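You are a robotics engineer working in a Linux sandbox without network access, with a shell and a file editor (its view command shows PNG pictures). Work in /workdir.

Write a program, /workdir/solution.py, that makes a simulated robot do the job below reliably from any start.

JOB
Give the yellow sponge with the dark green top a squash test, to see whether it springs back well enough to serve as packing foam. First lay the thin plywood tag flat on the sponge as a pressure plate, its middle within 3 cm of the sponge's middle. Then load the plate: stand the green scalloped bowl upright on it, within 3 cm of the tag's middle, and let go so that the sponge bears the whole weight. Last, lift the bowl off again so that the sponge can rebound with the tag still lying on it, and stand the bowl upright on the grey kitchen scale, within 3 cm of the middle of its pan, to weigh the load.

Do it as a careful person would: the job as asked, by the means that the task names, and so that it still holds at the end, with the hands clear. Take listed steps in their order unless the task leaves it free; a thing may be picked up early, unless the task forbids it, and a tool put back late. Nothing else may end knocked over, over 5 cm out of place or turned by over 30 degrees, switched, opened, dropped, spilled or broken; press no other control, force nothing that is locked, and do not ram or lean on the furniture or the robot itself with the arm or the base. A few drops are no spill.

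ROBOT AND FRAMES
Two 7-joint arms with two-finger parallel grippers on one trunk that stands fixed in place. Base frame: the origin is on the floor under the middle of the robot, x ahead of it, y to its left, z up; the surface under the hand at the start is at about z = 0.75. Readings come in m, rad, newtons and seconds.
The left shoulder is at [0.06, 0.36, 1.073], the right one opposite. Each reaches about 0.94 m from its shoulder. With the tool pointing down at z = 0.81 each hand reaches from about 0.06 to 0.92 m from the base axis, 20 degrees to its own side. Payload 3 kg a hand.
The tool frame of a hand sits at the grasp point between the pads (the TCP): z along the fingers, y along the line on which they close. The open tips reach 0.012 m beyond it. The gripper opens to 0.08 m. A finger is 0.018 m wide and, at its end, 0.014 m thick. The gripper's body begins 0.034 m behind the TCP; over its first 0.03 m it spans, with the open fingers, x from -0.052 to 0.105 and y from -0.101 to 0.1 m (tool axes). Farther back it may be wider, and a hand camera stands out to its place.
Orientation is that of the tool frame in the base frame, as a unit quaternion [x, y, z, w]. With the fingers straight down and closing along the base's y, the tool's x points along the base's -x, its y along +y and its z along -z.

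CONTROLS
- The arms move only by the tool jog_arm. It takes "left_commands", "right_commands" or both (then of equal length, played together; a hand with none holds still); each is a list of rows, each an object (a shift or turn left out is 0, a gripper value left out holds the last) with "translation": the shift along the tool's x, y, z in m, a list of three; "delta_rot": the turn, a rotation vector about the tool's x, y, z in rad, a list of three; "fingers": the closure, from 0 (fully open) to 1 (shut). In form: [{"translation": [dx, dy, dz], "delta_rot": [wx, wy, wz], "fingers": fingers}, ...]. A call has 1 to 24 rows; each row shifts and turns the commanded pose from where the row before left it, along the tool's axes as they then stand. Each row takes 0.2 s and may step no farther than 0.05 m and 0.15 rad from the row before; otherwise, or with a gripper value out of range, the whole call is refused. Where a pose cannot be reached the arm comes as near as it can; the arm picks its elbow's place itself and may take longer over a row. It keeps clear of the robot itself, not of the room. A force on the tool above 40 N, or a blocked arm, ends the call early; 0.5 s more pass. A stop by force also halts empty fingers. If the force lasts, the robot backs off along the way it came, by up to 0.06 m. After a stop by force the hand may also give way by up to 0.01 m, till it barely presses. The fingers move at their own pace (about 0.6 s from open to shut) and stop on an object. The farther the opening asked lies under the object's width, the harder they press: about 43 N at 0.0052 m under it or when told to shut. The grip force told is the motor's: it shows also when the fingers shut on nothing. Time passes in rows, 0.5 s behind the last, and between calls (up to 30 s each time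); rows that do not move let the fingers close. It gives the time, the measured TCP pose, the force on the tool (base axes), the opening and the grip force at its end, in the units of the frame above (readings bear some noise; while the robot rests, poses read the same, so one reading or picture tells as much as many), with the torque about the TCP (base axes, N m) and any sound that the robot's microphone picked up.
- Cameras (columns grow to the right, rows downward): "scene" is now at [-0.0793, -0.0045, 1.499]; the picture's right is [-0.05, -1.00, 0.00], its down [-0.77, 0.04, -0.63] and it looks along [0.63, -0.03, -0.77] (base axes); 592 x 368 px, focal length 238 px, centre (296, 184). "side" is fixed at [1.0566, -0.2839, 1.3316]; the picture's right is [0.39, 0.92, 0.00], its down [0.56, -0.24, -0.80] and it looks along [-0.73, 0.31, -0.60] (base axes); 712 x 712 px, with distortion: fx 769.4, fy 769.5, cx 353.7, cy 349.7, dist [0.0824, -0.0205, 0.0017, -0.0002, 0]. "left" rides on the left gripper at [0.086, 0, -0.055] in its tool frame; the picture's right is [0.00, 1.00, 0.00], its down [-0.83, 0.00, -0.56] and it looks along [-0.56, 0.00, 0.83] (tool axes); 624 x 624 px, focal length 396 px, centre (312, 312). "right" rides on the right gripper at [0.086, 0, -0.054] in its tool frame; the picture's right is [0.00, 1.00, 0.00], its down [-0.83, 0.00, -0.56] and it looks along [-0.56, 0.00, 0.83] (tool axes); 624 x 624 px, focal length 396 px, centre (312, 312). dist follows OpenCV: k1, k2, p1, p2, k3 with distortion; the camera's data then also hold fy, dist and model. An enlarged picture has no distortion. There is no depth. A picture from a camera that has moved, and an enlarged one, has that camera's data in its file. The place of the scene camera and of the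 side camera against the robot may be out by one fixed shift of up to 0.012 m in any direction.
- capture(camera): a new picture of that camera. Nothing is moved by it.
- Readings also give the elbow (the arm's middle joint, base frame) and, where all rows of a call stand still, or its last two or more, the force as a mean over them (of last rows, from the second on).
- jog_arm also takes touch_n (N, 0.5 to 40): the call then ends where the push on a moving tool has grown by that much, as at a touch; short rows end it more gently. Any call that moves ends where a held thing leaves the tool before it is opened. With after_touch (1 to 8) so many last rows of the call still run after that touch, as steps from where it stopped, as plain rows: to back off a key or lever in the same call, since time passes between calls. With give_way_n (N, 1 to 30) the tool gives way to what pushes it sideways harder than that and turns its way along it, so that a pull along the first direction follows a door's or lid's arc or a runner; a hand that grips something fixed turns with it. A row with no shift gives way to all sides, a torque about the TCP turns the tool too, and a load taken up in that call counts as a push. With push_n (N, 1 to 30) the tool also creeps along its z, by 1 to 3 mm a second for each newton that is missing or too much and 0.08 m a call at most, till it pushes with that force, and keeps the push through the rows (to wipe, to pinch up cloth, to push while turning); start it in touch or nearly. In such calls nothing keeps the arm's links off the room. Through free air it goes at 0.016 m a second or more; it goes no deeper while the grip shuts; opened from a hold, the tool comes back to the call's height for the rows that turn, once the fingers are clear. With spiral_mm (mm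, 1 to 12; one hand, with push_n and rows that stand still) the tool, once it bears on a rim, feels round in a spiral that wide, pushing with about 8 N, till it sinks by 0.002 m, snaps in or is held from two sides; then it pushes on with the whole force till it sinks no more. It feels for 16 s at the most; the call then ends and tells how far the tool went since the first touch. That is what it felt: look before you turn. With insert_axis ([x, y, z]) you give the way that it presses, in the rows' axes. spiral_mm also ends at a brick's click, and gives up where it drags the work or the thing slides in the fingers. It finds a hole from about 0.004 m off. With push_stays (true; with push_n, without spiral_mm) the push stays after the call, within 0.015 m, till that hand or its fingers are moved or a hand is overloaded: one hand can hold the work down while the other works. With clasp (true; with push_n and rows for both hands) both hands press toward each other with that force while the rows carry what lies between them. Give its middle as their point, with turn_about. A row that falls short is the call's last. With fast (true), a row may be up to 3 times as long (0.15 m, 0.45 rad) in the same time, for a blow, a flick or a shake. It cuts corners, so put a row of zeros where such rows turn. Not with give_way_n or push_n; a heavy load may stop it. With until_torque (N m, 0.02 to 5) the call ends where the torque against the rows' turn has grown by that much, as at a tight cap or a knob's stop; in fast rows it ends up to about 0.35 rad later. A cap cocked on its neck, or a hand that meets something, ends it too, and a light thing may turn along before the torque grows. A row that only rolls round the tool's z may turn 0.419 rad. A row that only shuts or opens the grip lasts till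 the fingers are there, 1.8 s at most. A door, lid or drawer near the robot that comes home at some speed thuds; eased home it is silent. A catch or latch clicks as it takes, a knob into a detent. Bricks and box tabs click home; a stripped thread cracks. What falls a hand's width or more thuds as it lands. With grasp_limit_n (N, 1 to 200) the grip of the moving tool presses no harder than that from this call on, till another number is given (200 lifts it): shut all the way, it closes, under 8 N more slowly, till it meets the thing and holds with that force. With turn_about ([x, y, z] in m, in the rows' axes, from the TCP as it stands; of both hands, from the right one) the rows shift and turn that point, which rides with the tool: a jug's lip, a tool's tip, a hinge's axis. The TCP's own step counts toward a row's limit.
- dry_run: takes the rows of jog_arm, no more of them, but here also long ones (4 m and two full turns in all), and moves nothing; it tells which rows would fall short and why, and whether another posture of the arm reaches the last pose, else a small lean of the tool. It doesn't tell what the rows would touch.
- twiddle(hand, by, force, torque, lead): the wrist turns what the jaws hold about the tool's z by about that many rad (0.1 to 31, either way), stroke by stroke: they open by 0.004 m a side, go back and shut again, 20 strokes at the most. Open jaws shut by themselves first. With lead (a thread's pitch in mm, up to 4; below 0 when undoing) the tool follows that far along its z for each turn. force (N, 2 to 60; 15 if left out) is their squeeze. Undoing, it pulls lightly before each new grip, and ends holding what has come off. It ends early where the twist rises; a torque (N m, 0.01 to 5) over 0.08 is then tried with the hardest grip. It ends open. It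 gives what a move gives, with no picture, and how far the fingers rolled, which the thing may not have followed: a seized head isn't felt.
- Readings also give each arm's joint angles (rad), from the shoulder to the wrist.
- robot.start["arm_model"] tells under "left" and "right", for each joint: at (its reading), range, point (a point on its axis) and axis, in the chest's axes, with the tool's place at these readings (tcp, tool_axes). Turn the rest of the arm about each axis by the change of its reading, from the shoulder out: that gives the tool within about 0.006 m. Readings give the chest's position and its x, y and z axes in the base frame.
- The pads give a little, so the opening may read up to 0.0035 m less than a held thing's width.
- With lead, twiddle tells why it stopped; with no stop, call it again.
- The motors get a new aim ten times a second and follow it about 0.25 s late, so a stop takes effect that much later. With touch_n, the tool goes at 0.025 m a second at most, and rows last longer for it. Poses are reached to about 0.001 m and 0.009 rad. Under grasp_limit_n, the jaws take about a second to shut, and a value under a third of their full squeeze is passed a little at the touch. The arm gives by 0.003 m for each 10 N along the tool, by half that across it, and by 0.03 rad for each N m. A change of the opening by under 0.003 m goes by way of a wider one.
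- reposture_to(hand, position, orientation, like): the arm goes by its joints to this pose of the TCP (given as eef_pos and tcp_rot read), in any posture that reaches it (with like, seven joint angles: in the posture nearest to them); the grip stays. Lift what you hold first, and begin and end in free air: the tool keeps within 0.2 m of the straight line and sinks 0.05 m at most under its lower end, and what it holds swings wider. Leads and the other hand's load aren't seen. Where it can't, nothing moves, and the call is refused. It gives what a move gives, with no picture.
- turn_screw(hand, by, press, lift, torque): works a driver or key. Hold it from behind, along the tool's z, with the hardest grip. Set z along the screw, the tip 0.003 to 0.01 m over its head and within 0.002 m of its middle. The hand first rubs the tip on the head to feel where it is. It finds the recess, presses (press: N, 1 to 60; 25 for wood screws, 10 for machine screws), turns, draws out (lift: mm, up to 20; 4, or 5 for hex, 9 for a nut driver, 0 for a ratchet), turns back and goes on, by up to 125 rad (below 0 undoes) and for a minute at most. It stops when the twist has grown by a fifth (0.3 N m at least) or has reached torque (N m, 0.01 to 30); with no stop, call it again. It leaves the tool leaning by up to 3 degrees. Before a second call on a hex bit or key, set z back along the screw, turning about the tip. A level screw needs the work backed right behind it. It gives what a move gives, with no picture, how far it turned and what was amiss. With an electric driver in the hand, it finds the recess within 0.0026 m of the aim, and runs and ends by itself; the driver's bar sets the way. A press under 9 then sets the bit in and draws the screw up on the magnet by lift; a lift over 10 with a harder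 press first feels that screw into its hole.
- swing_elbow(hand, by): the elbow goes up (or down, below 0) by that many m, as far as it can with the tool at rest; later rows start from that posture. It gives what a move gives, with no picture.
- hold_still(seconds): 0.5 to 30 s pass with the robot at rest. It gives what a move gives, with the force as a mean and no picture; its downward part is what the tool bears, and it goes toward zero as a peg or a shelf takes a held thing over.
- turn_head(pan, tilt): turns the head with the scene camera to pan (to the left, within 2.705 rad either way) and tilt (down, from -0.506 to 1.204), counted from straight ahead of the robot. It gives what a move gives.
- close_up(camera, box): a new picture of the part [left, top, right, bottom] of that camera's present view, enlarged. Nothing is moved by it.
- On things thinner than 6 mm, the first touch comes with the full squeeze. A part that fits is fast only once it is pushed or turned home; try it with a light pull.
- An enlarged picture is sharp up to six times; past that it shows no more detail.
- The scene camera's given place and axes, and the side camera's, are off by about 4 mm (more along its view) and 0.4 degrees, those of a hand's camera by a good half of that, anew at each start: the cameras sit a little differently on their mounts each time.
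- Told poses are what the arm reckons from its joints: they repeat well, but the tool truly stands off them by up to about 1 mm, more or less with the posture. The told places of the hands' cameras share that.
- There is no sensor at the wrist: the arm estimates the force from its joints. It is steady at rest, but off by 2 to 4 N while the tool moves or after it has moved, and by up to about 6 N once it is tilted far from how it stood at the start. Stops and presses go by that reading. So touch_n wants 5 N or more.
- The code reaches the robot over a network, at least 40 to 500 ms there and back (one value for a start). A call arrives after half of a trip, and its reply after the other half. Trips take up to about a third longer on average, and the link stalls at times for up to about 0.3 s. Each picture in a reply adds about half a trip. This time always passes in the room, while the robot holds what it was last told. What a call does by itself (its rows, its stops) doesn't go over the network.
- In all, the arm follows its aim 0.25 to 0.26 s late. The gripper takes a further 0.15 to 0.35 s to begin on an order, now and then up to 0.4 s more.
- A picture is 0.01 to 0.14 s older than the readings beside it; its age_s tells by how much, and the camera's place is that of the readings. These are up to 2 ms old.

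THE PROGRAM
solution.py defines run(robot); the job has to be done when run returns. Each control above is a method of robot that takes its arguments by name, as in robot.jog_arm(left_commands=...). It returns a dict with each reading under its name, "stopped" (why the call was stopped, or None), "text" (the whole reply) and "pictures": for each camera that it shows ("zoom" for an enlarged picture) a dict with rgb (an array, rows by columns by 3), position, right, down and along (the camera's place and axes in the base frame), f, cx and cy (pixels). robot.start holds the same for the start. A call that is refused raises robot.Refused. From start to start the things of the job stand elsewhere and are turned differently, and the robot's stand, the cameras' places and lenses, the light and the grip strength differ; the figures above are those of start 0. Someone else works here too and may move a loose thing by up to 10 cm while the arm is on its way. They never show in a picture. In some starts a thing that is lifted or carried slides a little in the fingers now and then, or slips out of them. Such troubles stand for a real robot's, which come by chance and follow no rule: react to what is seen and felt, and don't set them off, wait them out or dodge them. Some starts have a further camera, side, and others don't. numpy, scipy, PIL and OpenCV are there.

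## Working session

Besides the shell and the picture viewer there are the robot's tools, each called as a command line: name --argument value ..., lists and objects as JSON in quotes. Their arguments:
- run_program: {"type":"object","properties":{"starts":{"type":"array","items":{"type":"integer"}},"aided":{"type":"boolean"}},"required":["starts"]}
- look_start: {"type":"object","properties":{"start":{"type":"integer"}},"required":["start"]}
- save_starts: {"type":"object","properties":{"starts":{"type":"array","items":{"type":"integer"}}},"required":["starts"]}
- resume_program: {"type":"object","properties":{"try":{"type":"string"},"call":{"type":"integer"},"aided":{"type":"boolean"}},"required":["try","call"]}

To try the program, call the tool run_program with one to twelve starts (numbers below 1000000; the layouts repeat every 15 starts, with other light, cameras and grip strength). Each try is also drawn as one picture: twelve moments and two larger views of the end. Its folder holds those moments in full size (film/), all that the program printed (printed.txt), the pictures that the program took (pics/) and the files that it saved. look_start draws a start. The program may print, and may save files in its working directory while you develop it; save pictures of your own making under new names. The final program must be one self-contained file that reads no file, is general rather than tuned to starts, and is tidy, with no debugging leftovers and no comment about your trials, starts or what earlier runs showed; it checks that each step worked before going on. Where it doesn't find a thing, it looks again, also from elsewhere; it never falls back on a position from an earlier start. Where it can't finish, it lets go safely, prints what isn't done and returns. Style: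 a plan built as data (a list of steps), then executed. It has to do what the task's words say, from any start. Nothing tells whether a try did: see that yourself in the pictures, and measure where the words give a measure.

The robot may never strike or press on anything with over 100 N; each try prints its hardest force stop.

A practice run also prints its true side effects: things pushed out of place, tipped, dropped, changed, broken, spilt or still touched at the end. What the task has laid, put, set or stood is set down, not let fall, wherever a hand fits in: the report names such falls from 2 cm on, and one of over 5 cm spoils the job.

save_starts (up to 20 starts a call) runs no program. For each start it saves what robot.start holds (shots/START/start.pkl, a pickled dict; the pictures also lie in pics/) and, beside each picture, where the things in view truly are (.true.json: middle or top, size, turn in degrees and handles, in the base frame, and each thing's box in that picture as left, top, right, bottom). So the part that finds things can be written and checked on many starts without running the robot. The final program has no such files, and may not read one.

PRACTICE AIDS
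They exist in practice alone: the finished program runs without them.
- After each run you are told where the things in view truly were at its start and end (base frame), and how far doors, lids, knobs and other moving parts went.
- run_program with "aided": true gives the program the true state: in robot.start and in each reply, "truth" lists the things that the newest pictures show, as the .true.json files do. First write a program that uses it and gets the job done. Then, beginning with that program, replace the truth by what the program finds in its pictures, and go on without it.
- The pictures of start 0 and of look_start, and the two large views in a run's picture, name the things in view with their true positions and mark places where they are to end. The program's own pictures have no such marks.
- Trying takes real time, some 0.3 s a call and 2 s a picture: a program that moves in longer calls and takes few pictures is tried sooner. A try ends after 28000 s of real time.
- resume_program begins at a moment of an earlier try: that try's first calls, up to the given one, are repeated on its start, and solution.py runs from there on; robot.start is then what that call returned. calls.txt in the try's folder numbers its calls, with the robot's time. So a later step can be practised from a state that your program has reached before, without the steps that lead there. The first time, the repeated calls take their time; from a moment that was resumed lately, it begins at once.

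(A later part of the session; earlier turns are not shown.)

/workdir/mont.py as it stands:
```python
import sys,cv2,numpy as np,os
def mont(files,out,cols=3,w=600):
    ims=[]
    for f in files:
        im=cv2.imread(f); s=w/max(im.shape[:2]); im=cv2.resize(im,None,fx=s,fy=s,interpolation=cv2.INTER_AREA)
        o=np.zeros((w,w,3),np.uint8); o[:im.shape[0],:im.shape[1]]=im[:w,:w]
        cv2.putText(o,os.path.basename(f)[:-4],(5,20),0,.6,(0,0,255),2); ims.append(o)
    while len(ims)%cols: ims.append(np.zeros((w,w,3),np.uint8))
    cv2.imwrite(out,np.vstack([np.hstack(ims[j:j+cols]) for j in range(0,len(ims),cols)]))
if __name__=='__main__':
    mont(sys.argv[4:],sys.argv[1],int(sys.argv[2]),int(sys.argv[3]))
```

run_program --starts '[24,25,26,27,28,29,30,31,32,33,34,35]' --aided false

```text
start 24: the program ran to its end; ended at 112 s after 72 calls; force stops 0; side effects: none; picture: runs/019_start24/film.png
truly, at the start (base frame, m): plywood gift tag middle [0.347, 0.015, 0.751], turned 90.0 degrees; sponge middle [0.393, -0.148, 0.766]; green scalloped bowl middle [0.553, 0.218, 0.775], turned 5.0 degrees; kitchen scale pan top [0.618, -0.15, 0.768], turned -90.0 degrees; measuring jug middle [0.65, -0.39, 0.822], turned -70.0 degrees; glue remover spray trigger middle [0.344, -0.33, 0.93], turned to -0.0 degrees (shut 0.0, open 20.0); pink bead strand middle [0.573, 0.332, 0.759]; kitchen scale tare button middle [0.514, -0.205, 0.769], slid to -0.0 (shut 0.0, open 0.002); glue remover spray middle [0.37, -0.315, 0.862], turned 30.0 degrees; toggles drawer middle [0.389, -0.449, 0.884], slid to 0.0 (shut 0.0, open 0.11); kitchen scale middle [0.6, -0.15, 0.759], turned -90.0 degrees; beaded wire bangle middle [0.43, 0.24, 0.753], turned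 90.0 degrees; ash gem box middle [0.661, 0.41, 0.769], turned 91.0 degrees; wood beads drawer middle [0.389, -0.449, 0.828], slid to 0.0 (shut 0.0, open 0.11); green bead strand middle [0.746, -0.182, 0.758]; green bead strand middle [0.757, -0.199, 0.756]
truly, at the end (base frame, m): plywood gift tag middle [0.395, -0.146, 0.784], turned 133.0 degrees; sponge middle [0.393, -0.148, 0.766]; green scalloped bowl middle [0.62, -0.149, 0.793], turned 6.0 degrees; kitchen scale pan top [0.618, -0.15, 0.768], turned -90.0 degrees; glue remover spray trigger middle [0.344, -0.33, 0.93], turned to -0.0 degrees (shut 0.0, open 20.0); toggles drawer middle [0.389, -0.449, 0.884], slid to 0.0 (shut 0.0, open 0.11); steel hoops drawer middle [0.389, -0.556, 0.884], slid to 0.0 (shut 0.0, open 0.11); wood beads drawer middle [0.389, -0.449, 0.828], slid to 0.0 (shut 0.0, open 0.11); jewellery box lid middle [0.405, 0.41, 0.806], turned to -0.0 degrees (shut 0.0, open 100.0); glue remover spray middle [0.37, -0.315, 0.862], turned 30.0 degrees; star charms drawer middle [0.389, -0.664, 0.884], slid to 0.0 (shut 0.0, open 0.11); findings chest middle [0.385, -0.61, 0.837], turned 90.0 degrees; repairs drawer middle [0.389, -0.449, 0.772], slid to 0.0 (shut 0.0, open 0.11); measuring jug middle [0.65, -0.39, 0.822], turned -70.0 degrees; walnut jewellery box middle [0.405, 0.41, 0.775], turned 90.0 degrees; tags drawer middle [0.389, -0.556, 0.772], slid to 0.0 (shut 0.0, open 0.11)
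truly, parts that move: glue remover spray trigger turns from 0 (shut) to 20 (open) degrees: -0 at the start, -0 to -0 on the way, -0 at the end; kitchen scale tare button slides from 0 (shut) to 2 (open) mm: -0 at the start, -0 to -0 on the way, -0 at the end; toggles drawer slides from 0 (shut) to 110 (open) mm: 0 at the start, 0 to 0 on the way, 0 at the end; wood beads drawer slides from 0 (shut) to 110 (open) mm: 0 at the start, 0 to 0 on the way, 0 at the end; jewellery box lid turns from 0 (shut) to 100 (open) degrees: -0 at the start, -0 to -0 on the way, -0 at the end; repairs drawer slides from 0 (shut) to 110 (open) mm: 0 at the start, 0 to 0 on the way, 0 at the end; tags drawer slides from 0 (shut) to 110 (open) mm: 0 at the start, 0 to 0 on the way, 0 at the end; steel hoops drawer slides from 0 (shut) to 110 (open) mm: 0 at the start, 0 to 0 on the way, 0 at the end
done: find the four things
done: lay the tag on the sponge
setback: the bowl has moved
done: stand the bowl on the tag
done: let the sponge bear the bowl
done: stand the bowl on the scale
done: see that the tag still lies on the sponge
done: take the hands clear

start 25: the program ran to its end; ended at 90 s after 65 calls; force stops 0; side effects: none; picture: runs/019_start25/film.png
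truly, at the start (base frame, m): plywood gift tag middle [0.488, 0.076, 0.751], turned 90.0 degrees; sponge middle [0.466, -0.088, 0.766]; green scalloped bowl middle [0.665, 0.195, 0.775], turned 119.0 degrees; kitchen scale pan top [0.668, -0.1, 0.768], turned -90.0 degrees; glue remover spray trigger middle [0.394, -0.28, 0.93], turned to -0.0 degrees (shut 0.0, open 20.0); glue remover spray middle [0.42, -0.265, 0.862], turned 30.0 degrees; kitchen scale tare button middle [0.564, -0.155, 0.769], slid to -0.0 (shut 0.0, open 0.002); beaded wire bangle middle [0.48, 0.29, 0.753], turned 90.0 degrees; toggles drawer middle [0.439, -0.399, 0.884], slid to 0.0 (shut 0.0, open 0.11); jewellery box lid middle [0.455, 0.46, 0.806], turned to -0.0 degrees (shut 0.0, open 100.0); measuring jug middle [0.7, -0.34, 0.822], turned -70.0 degrees; kitchen scale middle [0.65, -0.1, 0.759], turned -90.0 degrees; wood beads drawer middle [0.439, -0.399, 0.828], slid to 0.0 (shut 0.0, open 0.11); walnut jewellery box middle [0.455, 0.46, 0.775], turned 90.0 degrees; pink bead strand middle [0.623, 0.382, 0.759]; repairs drawer middle [0.439, -0.399, 0.772], slid to 0.0 (shut 0.0, open 0.11)
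truly, at the end (base frame, m): plywood gift tag middle [0.466, -0.087, 0.784], turned 22.0 degrees; sponge middle [0.466, -0.088, 0.766]; green scalloped bowl middle [0.667, -0.1, 0.793], turned 120.0 degrees; kitchen scale pan top [0.668, -0.1, 0.768], turned -90.0 degrees; toggles drawer middle [0.439, -0.399, 0.884], slid to 0.0 (shut 0.0, open 0.11); steel hoops drawer middle [0.439, -0.506, 0.884], slid to 0.0 (shut 0.0, open 0.11); glue remover spray trigger middle [0.394, -0.28, 0.93], turned to -0.0 degrees (shut 0.0, open 20.0); star charms drawer middle [0.439, -0.614, 0.884], slid to 0.0 (shut 0.0, open 0.11); wood beads drawer middle [0.439, -0.399, 0.828], slid to 0.0 (shut 0.0, open 0.11); brass wire drawer middle [0.439, -0.506, 0.828], slid to 0.0 (shut 0.0, open 0.11); findings chest middle [0.435, -0.56, 0.837], turned 90.0 degrees; jewellery box lid middle [0.455, 0.46, 0.806], turned to -0.0 degrees (shut 0.0, open 100.0); glue remover spray middle [0.42, -0.265, 0.862], turned 30.0 degrees; waxed cord drawer middle [0.439, -0.614, 0.828], slid to 0.0 (shut 0.0, open 0.11); repairs drawer middle [0.439, -0.399, 0.772], slid to 0.0 (shut 0.0, open 0.11); walnut jewellery box middle [0.455, 0.46, 0.775], turned 90.0 degrees
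truly, parts that move: glue remover spray trigger turns from 0 (shut) to 20 (open) degrees: -0 at the start, -0 to -0 on the way, -0 at the end; kitchen scale tare button slides from 0 (shut) to 2 (open) mm: -0 at the start, -0 to -0 on the way, -0 at the end; toggles drawer slides from 0 (shut) to 110 (open) mm: 0 at the start, 0 to 0 on the way, 0 at the end; jewellery box lid turns from 0 (shut) to 100 (open) degrees: -0 at the start, -0 to -0 on the way, -0 at the end; wood beads drawer slides from 0 (shut) to 110 (open) mm: 0 at the start, 0 to 0 on the way, 0 at the end; repairs drawer slides from 0 (shut) to 110 (open) mm: 0 at the start, 0 to 0 on the way, 0 at the end; steel hoops drawer slides from 0 (shut) to 110 (open) mm: 0 at the start, 0 to 0 on the way, 0 at the end; star charms drawer slides from 0 (shut) to 110 (open) mm: 0 at the start, 0 to 0 on the way, 0 at the end
done: find the four things
done: lay the tag on the sponge
done: stand the bowl on the tag
done: let the sponge bear the bowl
done: stand the bowl on the scale
done: see that the tag still lies on the sponge
done: take the hands clear

start 26: the program ran to its end; ended at 92 s after 73 calls; force stops 0; side effects: none; picture: runs/019_start26/film.png
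truly, at the start (base frame, m): plywood gift tag middle [0.336, 0.13, 0.751], turned 90.0 degrees; sponge middle [0.381, -0.14, 0.766]; green scalloped bowl middle [0.573, 0.135, 0.775], turned -78.0 degrees; kitchen scale pan top [0.618, -0.15, 0.768], turned -90.0 degrees; measuring jug middle [0.65, -0.39, 0.822], turned -70.0 degrees; kitchen scale middle [0.6, -0.15, 0.759], turned -90.0 degrees; pink bead strand middle [0.573, 0.332, 0.759]; green bead strand middle [0.746, -0.182, 0.758]; green bead strand middle [0.757, -0.199, 0.756]; kitchen scale tare button middle [0.514, -0.205, 0.769], slid to -0.0 (shut 0.0, open 0.002); ash gem box middle [0.661, 0.41, 0.769], turned 91.0 degrees; peach bead strand middle [0.756, -0.102, 0.759]; peach bead strand middle [0.758, -0.091, 0.757]; peach bead strand middle [0.763, -0.085, 0.757]; peach bead strand middle [0.772, -0.08, 0.757]; jewellery box lid middle [0.405, 0.41, 0.806], turned to -0.0 degrees (shut 0.0, open 100.0)
truly, at the end (base frame, m): plywood gift tag middle [0.382, -0.142, 0.784], turned 12.0 degrees; sponge middle [0.381, -0.14, 0.766]; green scalloped bowl middle [0.62, -0.147, 0.793], turned -72.0 degrees; kitchen scale pan top [0.618, -0.15, 0.768], turned -90.0 degrees; toggles drawer middle [0.389, -0.449, 0.884], slid to 0.0 (shut 0.0, open 0.11); glue remover spray trigger middle [0.344, -0.33, 0.93], turned to -0.0 degrees (shut 0.0, open 20.0); steel hoops drawer middle [0.389, -0.556, 0.884], slid to 0.0 (shut 0.0, open 0.11); wood beads drawer middle [0.389, -0.449, 0.828], slid to 0.0 (shut 0.0, open 0.11); jewellery box lid middle [0.405, 0.41, 0.806], turned to -0.0 degrees (shut 0.0, open 100.0); brass wire drawer middle [0.389, -0.556, 0.828], slid to 0.0 (shut 0.0, open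 0.11); glue remover spray middle [0.37, -0.315, 0.862], turned 30.0 degrees; star charms drawer middle [0.389, -0.664, 0.884], slid to 0.0 (shut 0.0, open 0.11); findings chest middle [0.385, -0.61, 0.837], turned 90.0 degrees; repairs drawer middle [0.389, -0.449, 0.772], slid to 0.0 (shut 0.0, open 0.11); measuring jug middle [0.65, -0.39, 0.822], turned -70.0 degrees; walnut jewellery box middle [0.405, 0.41, 0.775], turned 90.0 degrees
truly, parts that move: kitchen scale tare button slides from 0 (shut) to 2 (open) mm: -0 at the start, -0 to -0 on the way, -0 at the end; jewellery box lid turns from 0 (shut) to 100 (open) degrees: -0 at the start, -0 to -0 on the way, -0 at the end; glue remover spray trigger turns from 0 (shut) to 20 (open) degrees: -0 at the start, -0 to -0 on the way, -0 at the end; toggles drawer slides from 0 (shut) to 110 (open) mm: 0 at the start, 0 to 0 on the way, 0 at the end; wood beads drawer slides from 0 (shut) to 110 (open) mm: 0 at the start, 0 to 0 on the way, 0 at the end; brass wire drawer slides from 0 (shut) to 110 (open) mm: 0 at the start, 0 to 0 on the way, 0 at the end; repairs drawer slides from 0 (shut) to 110 (open) mm: 0 at the start, 0 to 0 on the way, 0 at the end; tags drawer slides from 0 (shut) to 110 (open) mm: 0 at the start, 0 to 0 on the way, 0 at the end
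done: find the four things
done: lay the tag on the sponge
setback: the bowl has moved
done: stand the bowl on the tag
done: let the sponge bear the bowl
done: stand the bowl on the scale
done: see that the tag still lies on the sponge
done: take the hands clear

start 27: the program ran to its end; ended at 123 s after 78 calls; force stops 0; side effects: none; picture: runs/019_start27/film.png
truly, at the start (base frame, m): plywood gift tag middle [0.577, 0.077, 0.751], turned 90.0 degrees; sponge middle [0.406, -0.134, 0.766]; green scalloped bowl middle [0.595, 0.199, 0.775], turned -105.0 degrees; kitchen scale pan top [0.618, -0.15, 0.768], turned -90.0 degrees; kitchen scale middle [0.6, -0.15, 0.759], turned -90.0 degrees; measuring jug middle [0.65, -0.39, 0.822], turned -70.0 degrees; kitchen scale tare button middle [0.514, -0.205, 0.769], slid to -0.0 (shut 0.0, open 0.002); beaded wire bangle middle [0.43, 0.24, 0.753], turned 90.0 degrees; pink bead strand middle [0.573, 0.332, 0.759]; green bead strand middle [0.746, -0.183, 0.758]; green bead strand middle [0.757, -0.199, 0.756]; glue remover spray trigger middle [0.343, -0.33, 0.93], turned to -0.0 degrees (shut 0.0, open 20.0); jewellery box lid middle [0.405, 0.41, 0.806], turned to -0.0 degrees (shut 0.0, open 100.0); peach bead strand middle [0.756, -0.102, 0.759]; glue remover spray middle [0.37, -0.315, 0.862], turned 30.0 degrees; peach bead strand middle [0.758, -0.092, 0.757]
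truly, at the end (base frame, m): plywood gift tag middle [0.406, -0.132, 0.784], turned 60.0 degrees; sponge middle [0.406, -0.134, 0.766]; green scalloped bowl middle [0.619, -0.15, 0.793], turned -104.0 degrees; kitchen scale pan top [0.618, -0.15, 0.768], turned -90.0 degrees; glue remover spray trigger middle [0.343, -0.33, 0.93], turned to -0.0 degrees (shut 0.0, open 20.0); toggles drawer middle [0.389, -0.449, 0.884], slid to 0.0 (shut 0.0, open 0.11); steel hoops drawer middle [0.389, -0.556, 0.884], slid to 0.0 (shut 0.0, open 0.11); wood beads drawer middle [0.389, -0.449, 0.828], slid to 0.0 (shut 0.0, open 0.11); jewellery box lid middle [0.405, 0.41, 0.806], turned to -0.0 degrees (shut 0.0, open 100.0); brass wire drawer middle [0.389, -0.556, 0.828], slid to 0.0 (shut 0.0, open 0.11); glue remover spray middle [0.37, -0.315, 0.862], turned 30.0 degrees; star charms drawer middle [0.389, -0.664, 0.884], slid to 0.0 (shut 0.0, open 0.11); findings chest middle [0.385, -0.61, 0.837], turned 90.0 degrees; repairs drawer middle [0.389, -0.449, 0.772], slid to 0.0 (shut 0.0, open 0.11); walnut jewellery box middle [0.405, 0.41, 0.775], turned 90.0 degrees; measuring jug middle [0.65, -0.39, 0.822], turned -70.0 degrees
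truly, parts that move: kitchen scale tare button slides from 0 (shut) to 2 (open) mm: -0 at the start, -0 to -0 on the way, -0 at the end; glue remover spray trigger turns from 0 (shut) to 20 (open) degrees: -0 at the start, -0 to -0 on the way, -0 at the end; jewellery box lid turns from 0 (shut) to 100 (open) degrees: -0 at the start, -0 to -0 on the way, -0 at the end; toggles drawer slides from 0 (shut) to 110 (open) mm: 0 at the start, 0 to 0 on the way, 0 at the end; steel hoops drawer slides from 0 (shut) to 110 (open) mm: 0 at the start, 0 to 0 on the way, 0 at the end; wood beads drawer slides from 0 (shut) to 110 (open) mm: 0 at the start, 0 to 0 on the way, 0 at the end; brass wire drawer slides from 0 (shut) to 110 (open) mm: 0 at the start, 0 to 0 on the way, 0 at the end; star charms drawer slides from 0 (shut) to 110 (open) mm: 0 at the start, 0 to 0 on the way, 0 at the end
done: find the four things
done: lay the tag on the sponge
done: stand the bowl on the tag
done: let the sponge bear the bowl
done: stand the bowl on the scale
done: see that the tag still lies on the sponge
done: take the hands clear

start 28: the program ran to its end; ended at 93 s after 82 calls; force stops 0; side effects: none; picture: runs/019_start28/film.png
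truly, at the start (base frame, m): plywood gift tag middle [0.486, 0.07, 0.751], turned 90.0 degrees; sponge middle [0.388, 0.009, 0.766]; green scalloped bowl middle [0.656, 0.207, 0.775], turned -139.0 degrees; kitchen scale pan top [0.668, -0.1, 0.768], turned -90.0 degrees; glue remover spray trigger middle [0.394, -0.28, 0.93], turned to -0.0 degrees (shut 0.0, open 20.0); glue remover spray middle [0.42, -0.265, 0.862], turned 30.0 degrees; kitchen scale tare button middle [0.564, -0.155, 0.769], slid to -0.0 (shut 0.0, open 0.002); kitchen scale middle [0.65, -0.1, 0.759], turned -90.0 degrees; pink bead strand middle [0.623, 0.382, 0.759]; beaded wire bangle middle [0.48, 0.29, 0.753], turned 90.0 degrees; jewellery box lid middle [0.455, 0.46, 0.806], turned to -0.0 degrees (shut 0.0, open 100.0); ash gem box middle [0.711, 0.46, 0.769], turned 91.0 degrees; measuring jug middle [0.7, -0.34, 0.822], turned -70.0 degrees; blue bead strand middle [0.631, 0.527, 0.76]; walnut jewellery box middle [0.455, 0.46, 0.775], turned 90.0 degrees; amber bead strand middle [0.884, 0.362, 0.76]
truly, at the end (base frame, m): plywood gift tag middle [0.387, 0.014, 0.786], turned 128.0 degrees; sponge middle [0.386, 0.006, 0.766]; green scalloped bowl middle [0.668, -0.099, 0.793], turned -137.0 degrees; kitchen scale pan top [0.668, -0.1, 0.768], turned -90.0 degrees; glue remover spray trigger middle [0.394, -0.28, 0.93], turned to -0.0 degrees (shut 0.0, open 20.0); findings chest middle [0.435, -0.56, 0.837], turned 90.0 degrees; jewellery box lid middle [0.455, 0.46, 0.806], turned to -0.0 degrees (shut 0.0, open 100.0); glue remover spray middle [0.42, -0.265, 0.862], turned 30.0 degrees; walnut jewellery box middle [0.455, 0.46, 0.775], turned 90.0 degrees; beaded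 wire bangle middle [0.48, 0.29, 0.753], turned 90.0 degrees; measuring jug middle [0.7, -0.34, 0.822], turned -70.0 degrees; pink bead strand middle [0.623, 0.382, 0.759]; blue bead strand middle [0.631, 0.527, 0.76]; shallow gift box lid middle [0.43, 0.68, 0.782], turned 96.0 degrees; beaded wire bangle middle [0.65, -0.5, 0.753], turned 90.0 degrees; ink pad middle [0.575, 0.645, 0.758], turned 90.0 degrees
truly, parts that move: glue remover spray trigger turns from 0 (shut) to 20 (open) degrees: -0 at the start, -0 to -0 on the way, -0 at the end; kitchen scale tare button slides from 0 (shut) to 2 (open) mm: -0 at the start, -0 to -0 on the way, -0 at the end; jewellery box lid turns from 0 (shut) to 100 (open) degrees: -0 at the start, -0 to -0 on the way, -0 at the end; repairs drawer slides from 0 (shut) to 110 (open) mm: 0 at the start, 0 to 0 on the way, 0 at the end; tweezer arm turns from 0 (shut) to 8 (open) degrees: -0 at the start, -0 to -0 on the way, -0 at the end; toggles drawer slides from 0 (shut) to 110 (open) mm: 0 at the start, 0 to 0 on the way, 0 at the end; wood beads drawer slides from 0 (shut) to 110 (open) mm: 0 at the start, 0 to 0 on the way, 0 at the end; tags drawer slides from 0 (shut) to 110 (open) mm: 0 at the start, 0 to 0 on the way, 0 at the end
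done: find the four things
done: lay the tag on the sponge
setback: the bowl has moved
done: stand the bowl on the tag
done: let the sponge bear the bowl
done: stand the bowl on the scale
done: see that the tag still lies on the sponge
done: take the hands clear

start 29: the program ran to its end; ended at 127 s after 77 calls; force stops 0; side effects: none; picture: runs/019_start29/film.png
truly, at the start (base frame, m): plywood gift tag middle [0.33, 0.236, 0.751], turned 90.0 degrees; sponge middle [0.358, -0.113, 0.766]; green scalloped bowl middle [0.585, 0.178, 0.775], turned 62.0 degrees; kitchen scale pan top [0.618, -0.15, 0.768], turned -90.0 degrees; pink bead strand middle [0.573, 0.332, 0.759]; glue remover spray trigger middle [0.343, -0.33, 0.93], turned to -0.0 degrees (shut 0.0, open 20.0); jewellery box lid middle [0.405, 0.41, 0.806], turned to -0.0 degrees (shut 0.0, open 100.0); ash gem box middle [0.661, 0.41, 0.769], turned 91.0 degrees; beaded wire bangle middle [0.43, 0.24, 0.753], turned 90.0 degrees; blue bead strand middle [0.581, 0.477, 0.76]; glue remover spray middle [0.37, -0.315, 0.862], turned 30.0 degrees; walnut jewellery box middle [0.405, 0.41, 0.775], turned 90.0 degrees; kitchen scale tare button middle [0.514, -0.205, 0.769], slid to -0.0 (shut 0.0, open 0.002); measuring jug middle [0.65, -0.39, 0.822], turned -70.0 degrees; toggles drawer middle [0.389, -0.449, 0.884], slid to 0.0 (shut 0.0, open 0.11); kitchen scale middle [0.6, -0.15, 0.759], turned -90.0 degrees
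truly, at the end (base frame, m): plywood gift tag middle [0.359, -0.112, 0.784], turned 130.0 degrees; sponge middle [0.358, -0.113, 0.766]; green scalloped bowl middle [0.619, -0.147, 0.793], turned 43.0 degrees; kitchen scale pan top [0.618, -0.15, 0.768], turned -90.0 degrees; glue remover spray trigger middle [0.343, -0.33, 0.93], turned to -0.0 degrees (shut 0.0, open 20.0); toggles drawer middle [0.389, -0.449, 0.884], slid to 0.0 (shut 0.0, open 0.11); steel hoops drawer middle [0.389, -0.556, 0.884], slid to 0.0 (shut 0.0, open 0.11); wood beads drawer middle [0.389, -0.449, 0.828], slid to 0.0 (shut 0.0, open 0.11); jewellery box lid middle [0.405, 0.41, 0.806], turned to -0.0 degrees (shut 0.0, open 100.0); glue remover spray middle [0.37, -0.315, 0.862], turned 30.0 degrees; star charms drawer middle [0.389, -0.664, 0.884], slid to 0.0 (shut 0.0, open 0.11); findings chest middle [0.385, -0.61, 0.837], turned 90.0 degrees; repairs drawer middle [0.389, -0.449, 0.772], slid to 0.0 (shut 0.0, open 0.11); walnut jewellery box middle [0.405, 0.41, 0.775], turned 90.0 degrees; measuring jug middle [0.65, -0.39, 0.822], turned -70.0 degrees; blue bead strand middle [0.581, 0.477, 0.76]
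truly, parts that move: glue remover spray trigger turns from 0 (shut) to 20 (open) degrees: -0 at the start, -0 to -0 on the way, -0 at the end; jewellery box lid turns from 0 (shut) to 100 (open) degrees: -0 at the start, -0 to -0 on the way, -0 at the end; kitchen scale tare button slides from 0 (shut) to 2 (open) mm: -0 at the start, -0 to -0 on the way, -0 at the end; toggles drawer slides from 0 (shut) to 110 (open) mm: 0 at the start, 0 to 0 on the way, 0 at the end; wood beads drawer slides from 0 (shut) to 110 (open) mm: 0 at the start, 0 to 0 on the way, 0 at the end; repairs drawer slides from 0 (shut) to 110 (open) mm: 0 at the start, 0 to 0 on the way, 0 at the end; brass wire drawer slides from 0 (shut) to 110 (open) mm: 0 at the start, 0 to 0 on the way, 0 at the end; tags drawer slides from 0 (shut) to 110 (open) mm: 0 at the start, 0 to 0 on the way, 0 at the end
done: find the four things
done: lay the tag on the sponge
done: stand the bowl on the tag
done: let the sponge bear the bowl
done: stand the bowl on the scale
done: see that the tag still lies on the sponge
done: take the hands clear

start 30: the program ran to its end; ended at 111 s after 81 calls; force stops 0; side effects: none; picture: runs/019_start30/film.png
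truly, at the start (base frame, m): plywood gift tag middle [0.337, 0.135, 0.751], turned 90.0 degrees; sponge middle [0.413, -0.09, 0.766]; green scalloped bowl middle [0.571, 0.037, 0.775], turned 13.0 degrees; kitchen scale pan top [0.618, -0.15, 0.768], turned -90.0 degrees; measuring jug middle [0.65, -0.39, 0.822], turned -70.0 degrees; glue remover spray trigger middle [0.344, -0.33, 0.93], turned to -0.0 degrees (shut 0.0, open 20.0); toggles drawer middle [0.389, -0.449, 0.884], slid to 0.0 (shut 0.0, open 0.11); glue remover spray middle [0.37, -0.315, 0.862], turned 30.0 degrees; wood beads drawer middle [0.389, -0.449, 0.828], slid to 0.0 (shut 0.0, open 0.11); kitchen scale tare button middle [0.514, -0.205, 0.769], slid to -0.0 (shut 0.0, open 0.002); beaded wire bangle middle [0.43, 0.24, 0.753], turned 90.0 degrees; kitchen scale middle [0.6, -0.15, 0.759], turned -90.0 degrees; repairs drawer middle [0.389, -0.449, 0.772], slid to 0.0 (shut 0.0, open 0.11); pink bead strand middle [0.573, 0.332, 0.759]; beaded wire bangle middle [0.6, -0.55, 0.753], turned 90.0 degrees; green bead strand middle [0.757, -0.199, 0.756]
truly, at the end (base frame, m): plywood gift tag middle [0.416, -0.09, 0.784], turned 60.0 degrees; sponge middle [0.413, -0.09, 0.766]; green scalloped bowl middle [0.62, -0.151, 0.793], turned 15.0 degrees; kitchen scale pan top [0.618, -0.15, 0.768], turned -90.0 degrees; toggles drawer middle [0.389, -0.449, 0.884], slid to 0.0 (shut 0.0, open 0.11); glue remover spray trigger middle [0.344, -0.33, 0.93], turned to -0.0 degrees (shut 0.0, open 20.0); steel hoops drawer middle [0.389, -0.556, 0.884], slid to 0.0 (shut 0.0, open 0.11); wood beads drawer middle [0.389, -0.449, 0.828], slid to 0.0 (shut 0.0, open 0.11); jewellery box lid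 middle [0.405, 0.41, 0.806], turned to -0.0 degrees (shut 0.0, open 100.0); glue remover spray middle [0.37, -0.315, 0.862], turned 30.0 degrees; star charms drawer middle [0.389, -0.664, 0.884], slid to 0.0 (shut 0.0, open 0.11); findings chest middle [0.385, -0.61, 0.837], turned 90.0 degrees; repairs drawer middle [0.389, -0.449, 0.772], slid to 0.0 (shut 0.0, open 0.11); measuring jug middle [0.65, -0.39, 0.822], turned -70.0 degrees; walnut jewellery box middle [0.405, 0.41, 0.775], turned 90.0 degrees; blue bead strand middle [0.581, 0.477, 0.76]
truly, parts that move: glue remover spray trigger turns from 0 (shut) to 20 (open) degrees: -0 at the start, -0 to -0 on the way, -0 at the end; toggles drawer slides from 0 (shut) to 110 (open) mm: 0 at the start, 0 to 0 on the way, 0 at the end; wood beads drawer slides from 0 (shut) to 110 (open) mm: 0 at the start, 0 to 0 on the way, 0 at the end; kitchen scale tare button slides from 0 (shut) to 2 (open) mm: -0 at the start, -0 to -0 on the way, -0 at the end; repairs drawer slides from 0 (shut) to 110 (open) mm: 0 at the start, 0 to 0 on the way, 0 at the end; jewellery box lid turns from 0 (shut) to 100 (open) degrees: -0 at the start, -0 to -0 on the way, -0 at the end; brass wire drawer slides from 0 (shut) to 110 (open) mm: 0 at the start, 0 to 0 on the way, 0 at the end; steel hoops drawer slides from 0 (shut) to 110 (open) mm: 0 at the start, 0 to 0 on the way, 0 at the end
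done: find the four things
setback: the fingers didn't get hold of the tag
done: lay the tag on the sponge
done: stand the bowl on the tag
done: let the sponge bear the bowl
done: stand the bowl on the scale
done: see that the tag still lies on the sponge
done: take the hands clear

start 31: the program ran to its end; ended at 110 s after 76 calls; force stops 0; side effects: none; picture: runs/019_start31/film.png
truly, at the start (base frame, m): plywood gift tag middle [0.525, 0.193, 0.751], turned 90.0 degrees; sponge middle [0.425, 0.135, 0.766]; green scalloped bowl middle [0.639, 0.225, 0.775], turned -177.0 degrees; kitchen scale pan top [0.568, -0.1, 0.768], turned -90.0 degrees; pink bead strand middle [0.523, 0.382, 0.759]; kitchen scale tare button middle [0.464, -0.155, 0.769], slid to -0.0 (shut 0.0, open 0.002); jewellery box lid middle [0.355, 0.46, 0.806], turned to -0.0 degrees (shut 0.0, open 100.0); kitchen scale middle [0.55, -0.1, 0.759], turned -90.0 degrees; ash gem box middle [0.611, 0.46, 0.769], turned 91.0 degrees; blue bead strand middle [0.531, 0.527, 0.76]; walnut jewellery box middle [0.355, 0.46, 0.775], turned 90.0 degrees; glue remover spray trigger middle [0.293, -0.28, 0.93], turned to -0.0 degrees (shut 0.0, open 20.0); beaded wire bangle middle [0.38, 0.29, 0.753], turned 90.0 degrees; glue remover spray middle [0.32, -0.265, 0.862], turned 30.0 degrees; green bead strand middle [0.696, -0.133, 0.758]; peach bead strand middle [0.706, -0.052, 0.759]
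truly, at the end (base frame, m): plywood gift tag middle [0.424, 0.136, 0.784], turned 95.0 degrees; sponge middle [0.425, 0.135, 0.766]; green scalloped bowl middle [0.569, -0.1, 0.793], turned -175.0 degrees; kitchen scale pan top [0.568, -0.1, 0.768], turned -90.0 degrees; toggles drawer middle [0.339, -0.399, 0.884], slid to 0.0 (shut 0.0, open 0.11); steel hoops drawer middle [0.339, -0.506, 0.884], slid to 0.0 (shut 0.0, open 0.11); glue remover spray trigger middle [0.293, -0.28, 0.93], turned to -0.0 degrees (shut 0.0, open 20.0); star charms drawer middle [0.339, -0.614, 0.884], slid to 0.0 (shut 0.0, open 0.11); wood beads drawer middle [0.339, -0.399, 0.828], slid to 0.0 (shut 0.0, open 0.11); brass wire drawer middle [0.339, -0.506, 0.828], slid to 0.0 (shut 0.0, open 0.11); jewellery box lid middle [0.355, 0.46, 0.806], turned to -0.0 degrees (shut 0.0, open 100.0); findings chest middle [0.335, -0.56, 0.837], turned 90.0 degrees; measuring jug middle [0.6, -0.34, 0.822], turned -70.0 degrees; waxed cord drawer middle [0.339, -0.614, 0.828], slid to 0.0 (shut 0.0, open 0.11); glue remover spray middle [0.32, -0.265, 0.862], turned 30.0 degrees; walnut jewellery box middle [0.355, 0.46, 0.775], turned 90.0 degrees
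truly, parts that move: kitchen scale tare button slides from 0 (shut) to 2 (open) mm: -0 at the start, -0 to -0 on the way, -0 at the end; jewellery box lid turns from 0 (shut) to 100 (open) degrees: -0 at the start, -0 to -0 on the way, -0 at the end; glue remover spray trigger turns from 0 (shut) to 20 (open) degrees: -0 at the start, -0 to -0 on the way, -0 at the end; toggles drawer slides from 0 (shut) to 110 (open) mm: 0 at the start, 0 to 0 on the way, 0 at the end; steel hoops drawer slides from 0 (shut) to 110 (open) mm: 0 at the start, 0 to 0 on the way, 0 at the end; star charms drawer slides from 0 (shut) to 110 (open) mm: 0 at the start, 0 to 0 on the way, 0 at the end; wood beads drawer slides from 0 (shut) to 110 (open) mm: 0 at the start, 0 to 0 on the way, 0 at the end; brass wire drawer slides from 0 (shut) to 110 (open) mm: 0 at the start, 0 to 0 on the way, 0 at the end
done: find the four things
done: lay the tag on the sponge
done: stand the bowl on the tag
done: let the sponge bear the bowl
done: stand the bowl on the scale
done: see that the tag still lies on the sponge
done: take the hands clear

start 32: the program ran to its end; ended at 109 s after 72 calls; force stops 0; side effects: none; picture: runs/019_start32/film.png
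truly, at the start (base frame, m): plywood gift tag middle [0.525, 0.049, 0.751], turned 90.0 degrees; sponge middle [0.376, 0.085, 0.766]; green scalloped bowl middle [0.623, 0.219, 0.775], turned 18.0 degrees; kitchen scale pan top [0.618, -0.1, 0.768], turned -90.0 degrees; jewellery box lid middle [0.405, 0.46, 0.806], turned to -0.0 degrees (shut 0.0, open 100.0); kitchen scale middle [0.6, -0.1, 0.759], turned -90.0 degrees; beaded wire bangle middle [0.43, 0.29, 0.753], turned 90.0 degrees; kitchen scale tare button middle [0.514, -0.155, 0.769], slid to -0.0 (shut 0.0, open 0.002); measuring jug middle [0.65, -0.34, 0.822], turned -70.0 degrees; pink bead strand middle [0.573, 0.382, 0.759]; green bead strand middle [0.746, -0.132, 0.758]; walnut jewellery box middle [0.405, 0.46, 0.775], turned 90.0 degrees; green bead strand middle [0.757, -0.149, 0.756]; peach bead strand middle [0.756, -0.052, 0.759]; peach bead strand middle [0.758, -0.041, 0.757]; peach bead strand middle [0.763, -0.035, 0.757]
truly, at the end (base frame, m): plywood gift tag middle [0.38, 0.086, 0.784], turned 89.0 degrees; sponge middle [0.376, 0.085, 0.766]; green scalloped bowl middle [0.622, -0.097, 0.793], turned 16.0 degrees; kitchen scale pan top [0.618, -0.1, 0.768], turned -90.0 degrees; toggles drawer middle [0.389, -0.399, 0.884], slid to 0.0 (shut 0.0, open 0.11); steel hoops drawer middle [0.389, -0.506, 0.884], slid to 0.0 (shut 0.0, open 0.11); glue remover spray trigger middle [0.344, -0.28, 0.93], turned to -0.0 degrees (shut 0.0, open 20.0); star charms drawer middle [0.389, -0.614, 0.884], slid to 0.0 (shut 0.0, open 0.11); findings chest middle [0.385, -0.56, 0.837], turned 90.0 degrees; jewellery box lid middle [0.405, 0.46, 0.806], turned to -0.0 degrees (shut 0.0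, open 100.0); glue remover spray middle [0.37, -0.265, 0.862], turned 30.0 degrees; repairs drawer middle [0.389, -0.399, 0.772], slid to 0.0 (shut 0.0, open 0.11); walnut jewellery box middle [0.405, 0.46, 0.775], turned 90.0 degrees; measuring jug middle [0.65, -0.34, 0.822], turned -70.0 degrees; pink bead strand middle [0.573, 0.382, 0.759]; blue bead strand middle [0.581, 0.527, 0.76]
truly, parts that move: jewellery box lid turns from 0 (shut) to 100 (open) degrees: -0 at the start, -0 to -0 on the way, -0 at the end; kitchen scale tare button slides from 0 (shut) to 2 (open) mm: -0 at the start, -0 to -0 on the way, -0 at the end; glue remover spray trigger turns from 0 (shut) to 20 (open) degrees: -0 at the start, -0 to -0 on the way, -0 at the end; tweezer arm turns from 0 (shut) to 8 (open) degrees: -0 at the start, -0 to -0 on the way, -0 at the end; repairs drawer slides from 0 (shut) to 110 (open) mm: 0 at the start, 0 to 0 on the way, 0 at the end; toggles drawer slides from 0 (shut) to 110 (open) mm: 0 at the start, 0 to 0 on the way, 0 at the end; steel hoops drawer slides from 0 (shut) to 110 (open) mm: 0 at the start, 0 to 0 on the way, 0 at the end; star charms drawer slides from 0 (shut) to 110 (open) mm: 0 at the start, 0 to 0 on the way, 0 at the end
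done: find the four things
setback: the tag has moved
done: lay the tag on the sponge
done: stand the bowl on the tag
done: let the sponge bear the bowl
done: stand the bowl on the scale
done: see that the tag still lies on the sponge
done: take the hands clear

start 33: the program ran to its end; ended at 99 s after 65 calls; force stops 0; side effects: none; picture: runs/019_start33/film.png
truly, at the start (base frame, m): plywood gift tag middle [0.406, 0.053, 0.751], turned 90.0 degrees; sponge middle [0.345, -0.185, 0.766]; green scalloped bowl middle [0.584, 0.102, 0.775], turned -45.0 degrees; kitchen scale pan top [0.618, -0.15, 0.768], turned -90.0 degrees; measuring jug middle [0.65, -0.39, 0.822], turned -70.0 degrees; glue remover spray trigger middle [0.344, -0.33, 0.93], turned to -0.0 degrees (shut 0.0, open 20.0); kitchen scale tare button middle [0.514, -0.205, 0.769], slid to -0.0 (shut 0.0, open 0.002); glue remover spray middle [0.37, -0.315, 0.862], turned 30.0 degrees; kitchen scale middle [0.6, -0.15, 0.759], turned -90.0 degrees; toggles drawer middle [0.389, -0.449, 0.884], slid to 0.0 (shut 0.0, open 0.11); wood beads drawer middle [0.389, -0.449, 0.828], slid to 0.0 (shut 0.0, open 0.11); green bead strand middle [0.746, -0.182, 0.758]; green bead strand middle [0.757, -0.199, 0.756]; beaded wire bangle middle [0.43, 0.24, 0.753], turned 90.0 degrees; repairs drawer middle [0.389, -0.449, 0.772], slid to 0.0 (shut 0.0, open 0.11); pink bead strand middle [0.573, 0.332, 0.759]
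truly, at the end (base frame, m): plywood gift tag middle [0.348, -0.186, 0.784], turned 77.0 degrees; sponge middle [0.345, -0.185, 0.766]; green scalloped bowl middle [0.622, -0.148, 0.793], turned -45.0 degrees; kitchen scale pan top [0.618, -0.15, 0.768], turned -90.0 degrees; glue remover spray trigger middle [0.344, -0.33, 0.93], turned to -0.0 degrees (shut 0.0, open 20.0); toggles drawer middle [0.389, -0.449, 0.884], slid to 0.0 (shut 0.0, open 0.11); steel hoops drawer middle [0.389, -0.556, 0.884], slid to 0.0 (shut 0.0, open 0.11); wood beads drawer middle [0.389, -0.449, 0.828], slid to 0.0 (shut 0.0, open 0.11); brass wire drawer middle [0.389, -0.556, 0.828], slid to 0.0 (shut 0.0, open 0.11); jewellery box lid middle [0.405, 0.41, 0.806], turned to -0.0 degrees (shut 0.0, open 100.0); glue remover spray middle [0.37, -0.315, 0.862], turned 30.0 degrees; star charms drawer middle [0.389, -0.664, 0.884], slid to 0.0 (shut 0.0, open 0.11); findings chest middle [0.385, -0.61, 0.837], turned 90.0 degrees; repairs drawer middle [0.389, -0.449, 0.772], slid to 0.0 (shut 0.0, open 0.11); measuring jug middle [0.65, -0.39, 0.822], turned -70.0 degrees; walnut jewellery box middle [0.405, 0.41, 0.775], turned 90.0 degrees
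truly, parts that move: glue remover spray trigger turns from 0 (shut) to 20 (open) degrees: -0 at the start, -0 to -0 on the way, -0 at the end; kitchen scale tare button slides from 0 (shut) to 2 (open) mm: -0 at the start, -0 to -0 on the way, -0 at the end; toggles drawer slides from 0 (shut) to 110 (open) mm: 0 at the start, 0 to 0 on the way, 0 at the end; wood beads drawer slides from 0 (shut) to 110 (open) mm: 0 at the start, 0 to 0 on the way, 0 at the end; repairs drawer slides from 0 (shut) to 110 (open) mm: 0 at the start, 0 to 0 on the way, 0 at the end; jewellery box lid turns from 0 (shut) to 100 (open) degrees: -0 at the start, -0 to -0 on the way, -0 at the end; steel hoops drawer slides from 0 (shut) to 110 (open) mm: 0 at the start, 0 to 0 on the way, 0 at the end; brass wire drawer slides from 0 (shut) to 110 (open) mm: 0 at the start, 0 to 0 on the way, 0 at the end
done: find the four things
done: lay the tag on the sponge
done: stand the bowl on the tag
done: let the sponge bear the bowl
done: stand the bowl on the scale
done: see that the tag still lies on the sponge
done: take the hands clear

start 34: the program ran to its end; ended at 102 s after 68 calls; force stops 0; side effects: none; picture: runs/019_start34/film.png
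truly, at the start (base frame, m): plywood gift tag middle [0.468, -0.002, 0.751], turned 90.0 degrees; sponge middle [0.333, -0.056, 0.766]; green scalloped bowl middle [0.601, 0.213, 0.775], turned 102.0 degrees; kitchen scale pan top [0.568, -0.15, 0.768], turned -90.0 degrees; measuring jug middle [0.6, -0.39, 0.822], turned -70.0 degrees; pink bead strand middle [0.523, 0.332, 0.759]; rose pearl strand middle [0.764, 0.247, 0.759]; white silk thread middle [0.769, 0.253, 0.76]; rose pearl strand middle [0.768, 0.242, 0.759]; kitchen scale tare button middle [0.464, -0.205, 0.769], slid to -0.0 (shut 0.0, open 0.002); ash gem box middle [0.611, 0.41, 0.769], turned 91.0 degrees; kitchen scale middle [0.55, -0.15, 0.759], turned -90.0 degrees; amber bead strand middle [0.784, 0.312, 0.76]; glue remover spray trigger middle [0.294, -0.33, 0.93], turned to -0.0 degrees (shut 0.0, open 20.0); green bead strand middle [0.707, -0.199, 0.756]; green bead strand middle [0.696, -0.182, 0.758]
truly, at the end (base frame, m): plywood gift tag middle [0.33, -0.055, 0.784], turned 115.0 degrees; sponge middle [0.333, -0.056, 0.766]; green scalloped bowl middle [0.569, -0.151, 0.793], turned 89.0 degrees; kitchen scale pan top [0.568, -0.15, 0.768], turned -90.0 degrees; toggles drawer middle [0.339, -0.449, 0.884], slid to 0.0 (shut 0.0, open 0.11); glue remover spray trigger middle [0.294, -0.33, 0.93], turned to -0.0 degrees (shut 0.0, open 20.0); steel hoops drawer middle [0.339, -0.556, 0.884], slid to 0.0 (shut 0.0, open 0.11); jewellery box lid middle [0.355, 0.41, 0.806], turned to -0.0 degrees (shut 0.0, open 100.0); brass wire drawer middle [0.339, -0.556, 0.828], slid to 0.0 (shut 0.0, open 0.11); measuring jug middle [0.6, -0.39, 0.822], turned -70.0 degrees; glue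 remover spray middle [0.32, -0.315, 0.862], turned 30.0 degrees; star charms drawer middle [0.339, -0.664, 0.884], slid to 0.0 (shut 0.0, open 0.11); findings chest middle [0.335, -0.61, 0.837], turned 90.0 degrees; blue bead strand middle [0.531, 0.477, 0.76]; walnut jewellery box middle [0.355, 0.41, 0.775], turned 90.0 degrees; pink bead strand middle [0.523, 0.332, 0.759]
truly, parts that move: kitchen scale tare button slides from 0 (shut) to 2 (open) mm: -0 at the start, -0 to -0 on the way, -0 at the end; glue remover spray trigger turns from 0 (shut) to 20 (open) degrees: -0 at the start, -0 to -0 on the way, -0 at the end; cleaner lid turns from 0 (shut) to 102 (open) degrees: -0 at the start, -0 to -0 on the way, -0 at the end; jewellery box lid turns from 0 (shut) to 100 (open) degrees: -0 at the start, -0 to -0 on the way, -0 at the end; repairs drawer slides from 0 (shut) to 110 (open) mm: 0 at the start, 0 to 0 on the way, 0 at the end; toggles drawer slides from 0 (shut) to 110 (open) mm: 0 at the start, 0 to 0 on the way, 0 at the end; steel hoops drawer slides from 0 (shut) to 110 (open) mm: 0 at the start, 0 to 0 on the way, 0 at the end; brass wire drawer slides from 0 (shut) to 110 (open) mm: 0 at the start, 0 to 0 on the way, 0 at the end
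done: find the four things
done: lay the tag on the sponge
done: stand the bowl on the tag
done: let the sponge bear the bowl
done: stand the bowl on the scale
done: see that the tag still lies on the sponge
done: take the hands clear

start 35: the program ran to its end; ended at 137 s after 80 calls; force stops 0; side effects: none; picture: runs/019_start35/film.png
truly, at the start (base frame, m): plywood gift tag middle [0.632, 0.14, 0.751], turned 90.0 degrees; sponge middle [0.46, 0.126, 0.766]; green scalloped bowl middle [0.624, 0.273, 0.775], turned -96.0 degrees; kitchen scale pan top [0.618, -0.1, 0.768], turned -90.0 degrees; pink bead strand middle [0.573, 0.382, 0.759]; jewellery box lid middle [0.405, 0.46, 0.806], turned to -0.0 degrees (shut 0.0, open 100.0); ash gem box middle [0.661, 0.46, 0.769], turned 91.0 degrees; blue bead strand middle [0.581, 0.527, 0.76]; kitchen scale tare button middle [0.514, -0.155, 0.769], slid to -0.0 (shut 0.0, open 0.002); kitchen scale middle [0.6, -0.1, 0.759], turned -90.0 degrees; walnut jewellery box middle [0.405, 0.46, 0.775], turned 90.0 degrees; glue remover spray trigger middle [0.344, -0.28, 0.93], turned to -0.0 degrees (shut 0.0, open 20.0); measuring jug middle [0.65, -0.34, 0.822], turned -70.0 degrees; glue remover spray middle [0.37, -0.265, 0.862], turned 30.0 degrees; beaded wire bangle middle [0.43, 0.29, 0.753], turned 90.0 degrees; green bead strand middle [0.746, -0.132, 0.758]
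truly, at the end (base frame, m): plywood gift tag middle [0.462, 0.128, 0.784], turned 64.0 degrees; sponge middle [0.46, 0.126, 0.766]; green scalloped bowl middle [0.63, -0.099, 0.793], turned -105.0 degrees; kitchen scale pan top [0.618, -0.1, 0.768], turned -90.0 degrees; toggles drawer middle [0.389, -0.399, 0.884], slid to 0.0 (shut 0.0, open 0.11); steel hoops drawer middle [0.389, -0.506, 0.884], slid to 0.0 (shut 0.0, open 0.11); glue remover spray trigger middle [0.344, -0.28, 0.93], turned to -0.0 degrees (shut 0.0, open 20.0); star charms drawer middle [0.389, -0.614, 0.884], slid to 0.0 (shut 0.0, open 0.11); findings chest middle [0.385, -0.56, 0.837], turned 90.0 degrees; jewellery box lid middle [0.405, 0.46, 0.806], turned to -0.0 degrees (shut 0.0, open 100.0); glue remover spray middle [0.37, -0.265, 0.862], turned 30.0 degrees; repairs drawer middle [0.389, -0.399, 0.772], slid to 0.0 (shut 0.0, open 0.11); walnut jewellery box middle [0.405, 0.46, 0.775], turned 90.0 degrees; tags drawer middle [0.389, -0.506, 0.772], slid to 0.0 (shut 0.0, open 0.11); measuring jug middle [0.65, -0.34, 0.822], turned -70.0 degrees; pink bead strand middle [0.573, 0.382, 0.759]
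truly, parts that move: jewellery box lid turns from 0 (shut) to 100 (open) degrees: -0 at the start, -0 to -0 on the way, -0 at the end; kitchen scale tare button slides from 0 (shut) to 2 (open) mm: -0 at the start, -0 to -0 on the way, -0 at the end; glue remover spray trigger turns from 0 (shut) to 20 (open) degrees: -0 at the start, -0 to -0 on the way, -0 at the end; repairs drawer slides from 0 (shut) to 110 (open) mm: 0 at the start, 0 to 0 on the way, 0 at the end; tags drawer slides from 0 (shut) to 110 (open) mm: 0 at the start, 0 to 0 on the way, 0 at the end; toggles drawer slides from 0 (shut) to 110 (open) mm: 0 at the start, 0 to 0 on the way, 0 at the end; steel hoops drawer slides from 0 (shut) to 110 (open) mm: 0 at the start, 0 to 0 on the way, 0 at the end; star charms drawer slides from 0 (shut) to 110 (open) mm: 0 at the start, 0 to 0 on the way, 0 at the end
done: find the four things
done: lay the tag on the sponge
done: stand the bowl on the tag
done: let the sponge bear the bowl
done: stand the bowl on the scale
done: see that the tag still lies on the sponge
done: take the hands clear
```

```bash
cd /workdir && P=runs/019_start28/pics; ls $P/*.png | xargs -n1 basename | tr '\n' ' '; python mont.py /tmp/m.png 5 300 $(ls $P/*_left.png | tail -n +2); P=runs/019_start35/pics; python mont.py /tmp/m2.png 5 300 $(ls $P/*_left.png | tail -n +2); cat runs/019_start28/calls.txt | tr '\n' ';'
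```

```text
000_left.png 000_right.png 000_scene.png 000_side.png 005_scene.png 006_zoom.png 010_left.png 013_left.png 023_left.png 029_left.png 032_left.png 035_left.png 040_left.png 043_left.png 046_left.png 054_left.png 061_left.png 064_left.png 067_left.png 070_left.png 077_left.png 086_left.png 088_left.png 092_scene.png 093_zoom.png 095_left.png 1 2.0 s jog_arm;2 4.6 s jog_arm;3 5.8 s turn_head;4 5.8 s capture;5 6.0 s close_up;6 7.0 s dry_run;7 11.3 s jog_arm;8 11.3 s capture;9 11.7 s dry_run;10 12.8 s jog_arm;11 12.9 s capture;12 14.0 s jog_arm;13 15.5 s jog_arm;14 18.7 s jog_arm;15 19.5 s jog_arm;16 21.2 s jog_arm;17 22.4 s jog_arm;18 24.1 s jog_arm;19 24.1 s capture;20 25.3 s jog_arm;21 27.0 s jog_arm;22 28.2 s jog_arm;23 29.9 s jog_arm;24 30.1 s capture;25 30.4 s dry_run;26 33.1 s jog_arm;27 33.2 s capture;28 33.4 s dry_run;29 34.5 s jog_arm;30 34.5 s capture;31 36.5 s jog_arm;32 36.6 s dry_run;33 37.3 s jog_arm;34 37.4 s capture;35 37.7 s dry_run;36 38.8 s jog_arm;37 38.9 s capture;38 39.1 s dry_run;39 40.2 s jog_arm;40 40.3 s capture;41 41.3 s jog_arm;42 43.3 s jog_arm;43 44.4 s jog_arm;44 45.6 s jog_arm;45 48.7 s jog_arm;46 48.8 s capture;47 50.2 s jog_arm;48 52.4 s jog_arm;49 53.6 s jog_arm;50 54.7 s jog_arm;51 56.5 s jog_arm;52 56.5 s capture;53 60.2 s hold_still;54 60.2 s capture;55 60.5 s dry_run;56 61.4 s jog_arm;57 61.4 s capture;58 61.7 s dry_run;59 62.8 s jog_arm;60 62.9 s capture;61 64.2 s jog_arm;62 66.1 s jog_arm;63 67.3 s jog_arm;64 68.0 s jog_arm;65 71.1 s jog_arm;66 71.1 s capture;67 72.0 s jog_arm;68 73.9 s jog_arm;69 75.6 s jog_arm;70 76.9 s jog_arm;71 78.1 s jog_arm;72 80.0 s jog_arm;73 80.1 s capture;74 83.0 s jog_arm;75 83.0 s capture;76 87.0 s jog_arm;77 88.0 s turn_head;78 88.1 s capture;79 88.2 s close_up;80 90.8 s jog_arm;81 90.9 s capture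;82 93.5 s jog_arm;
```

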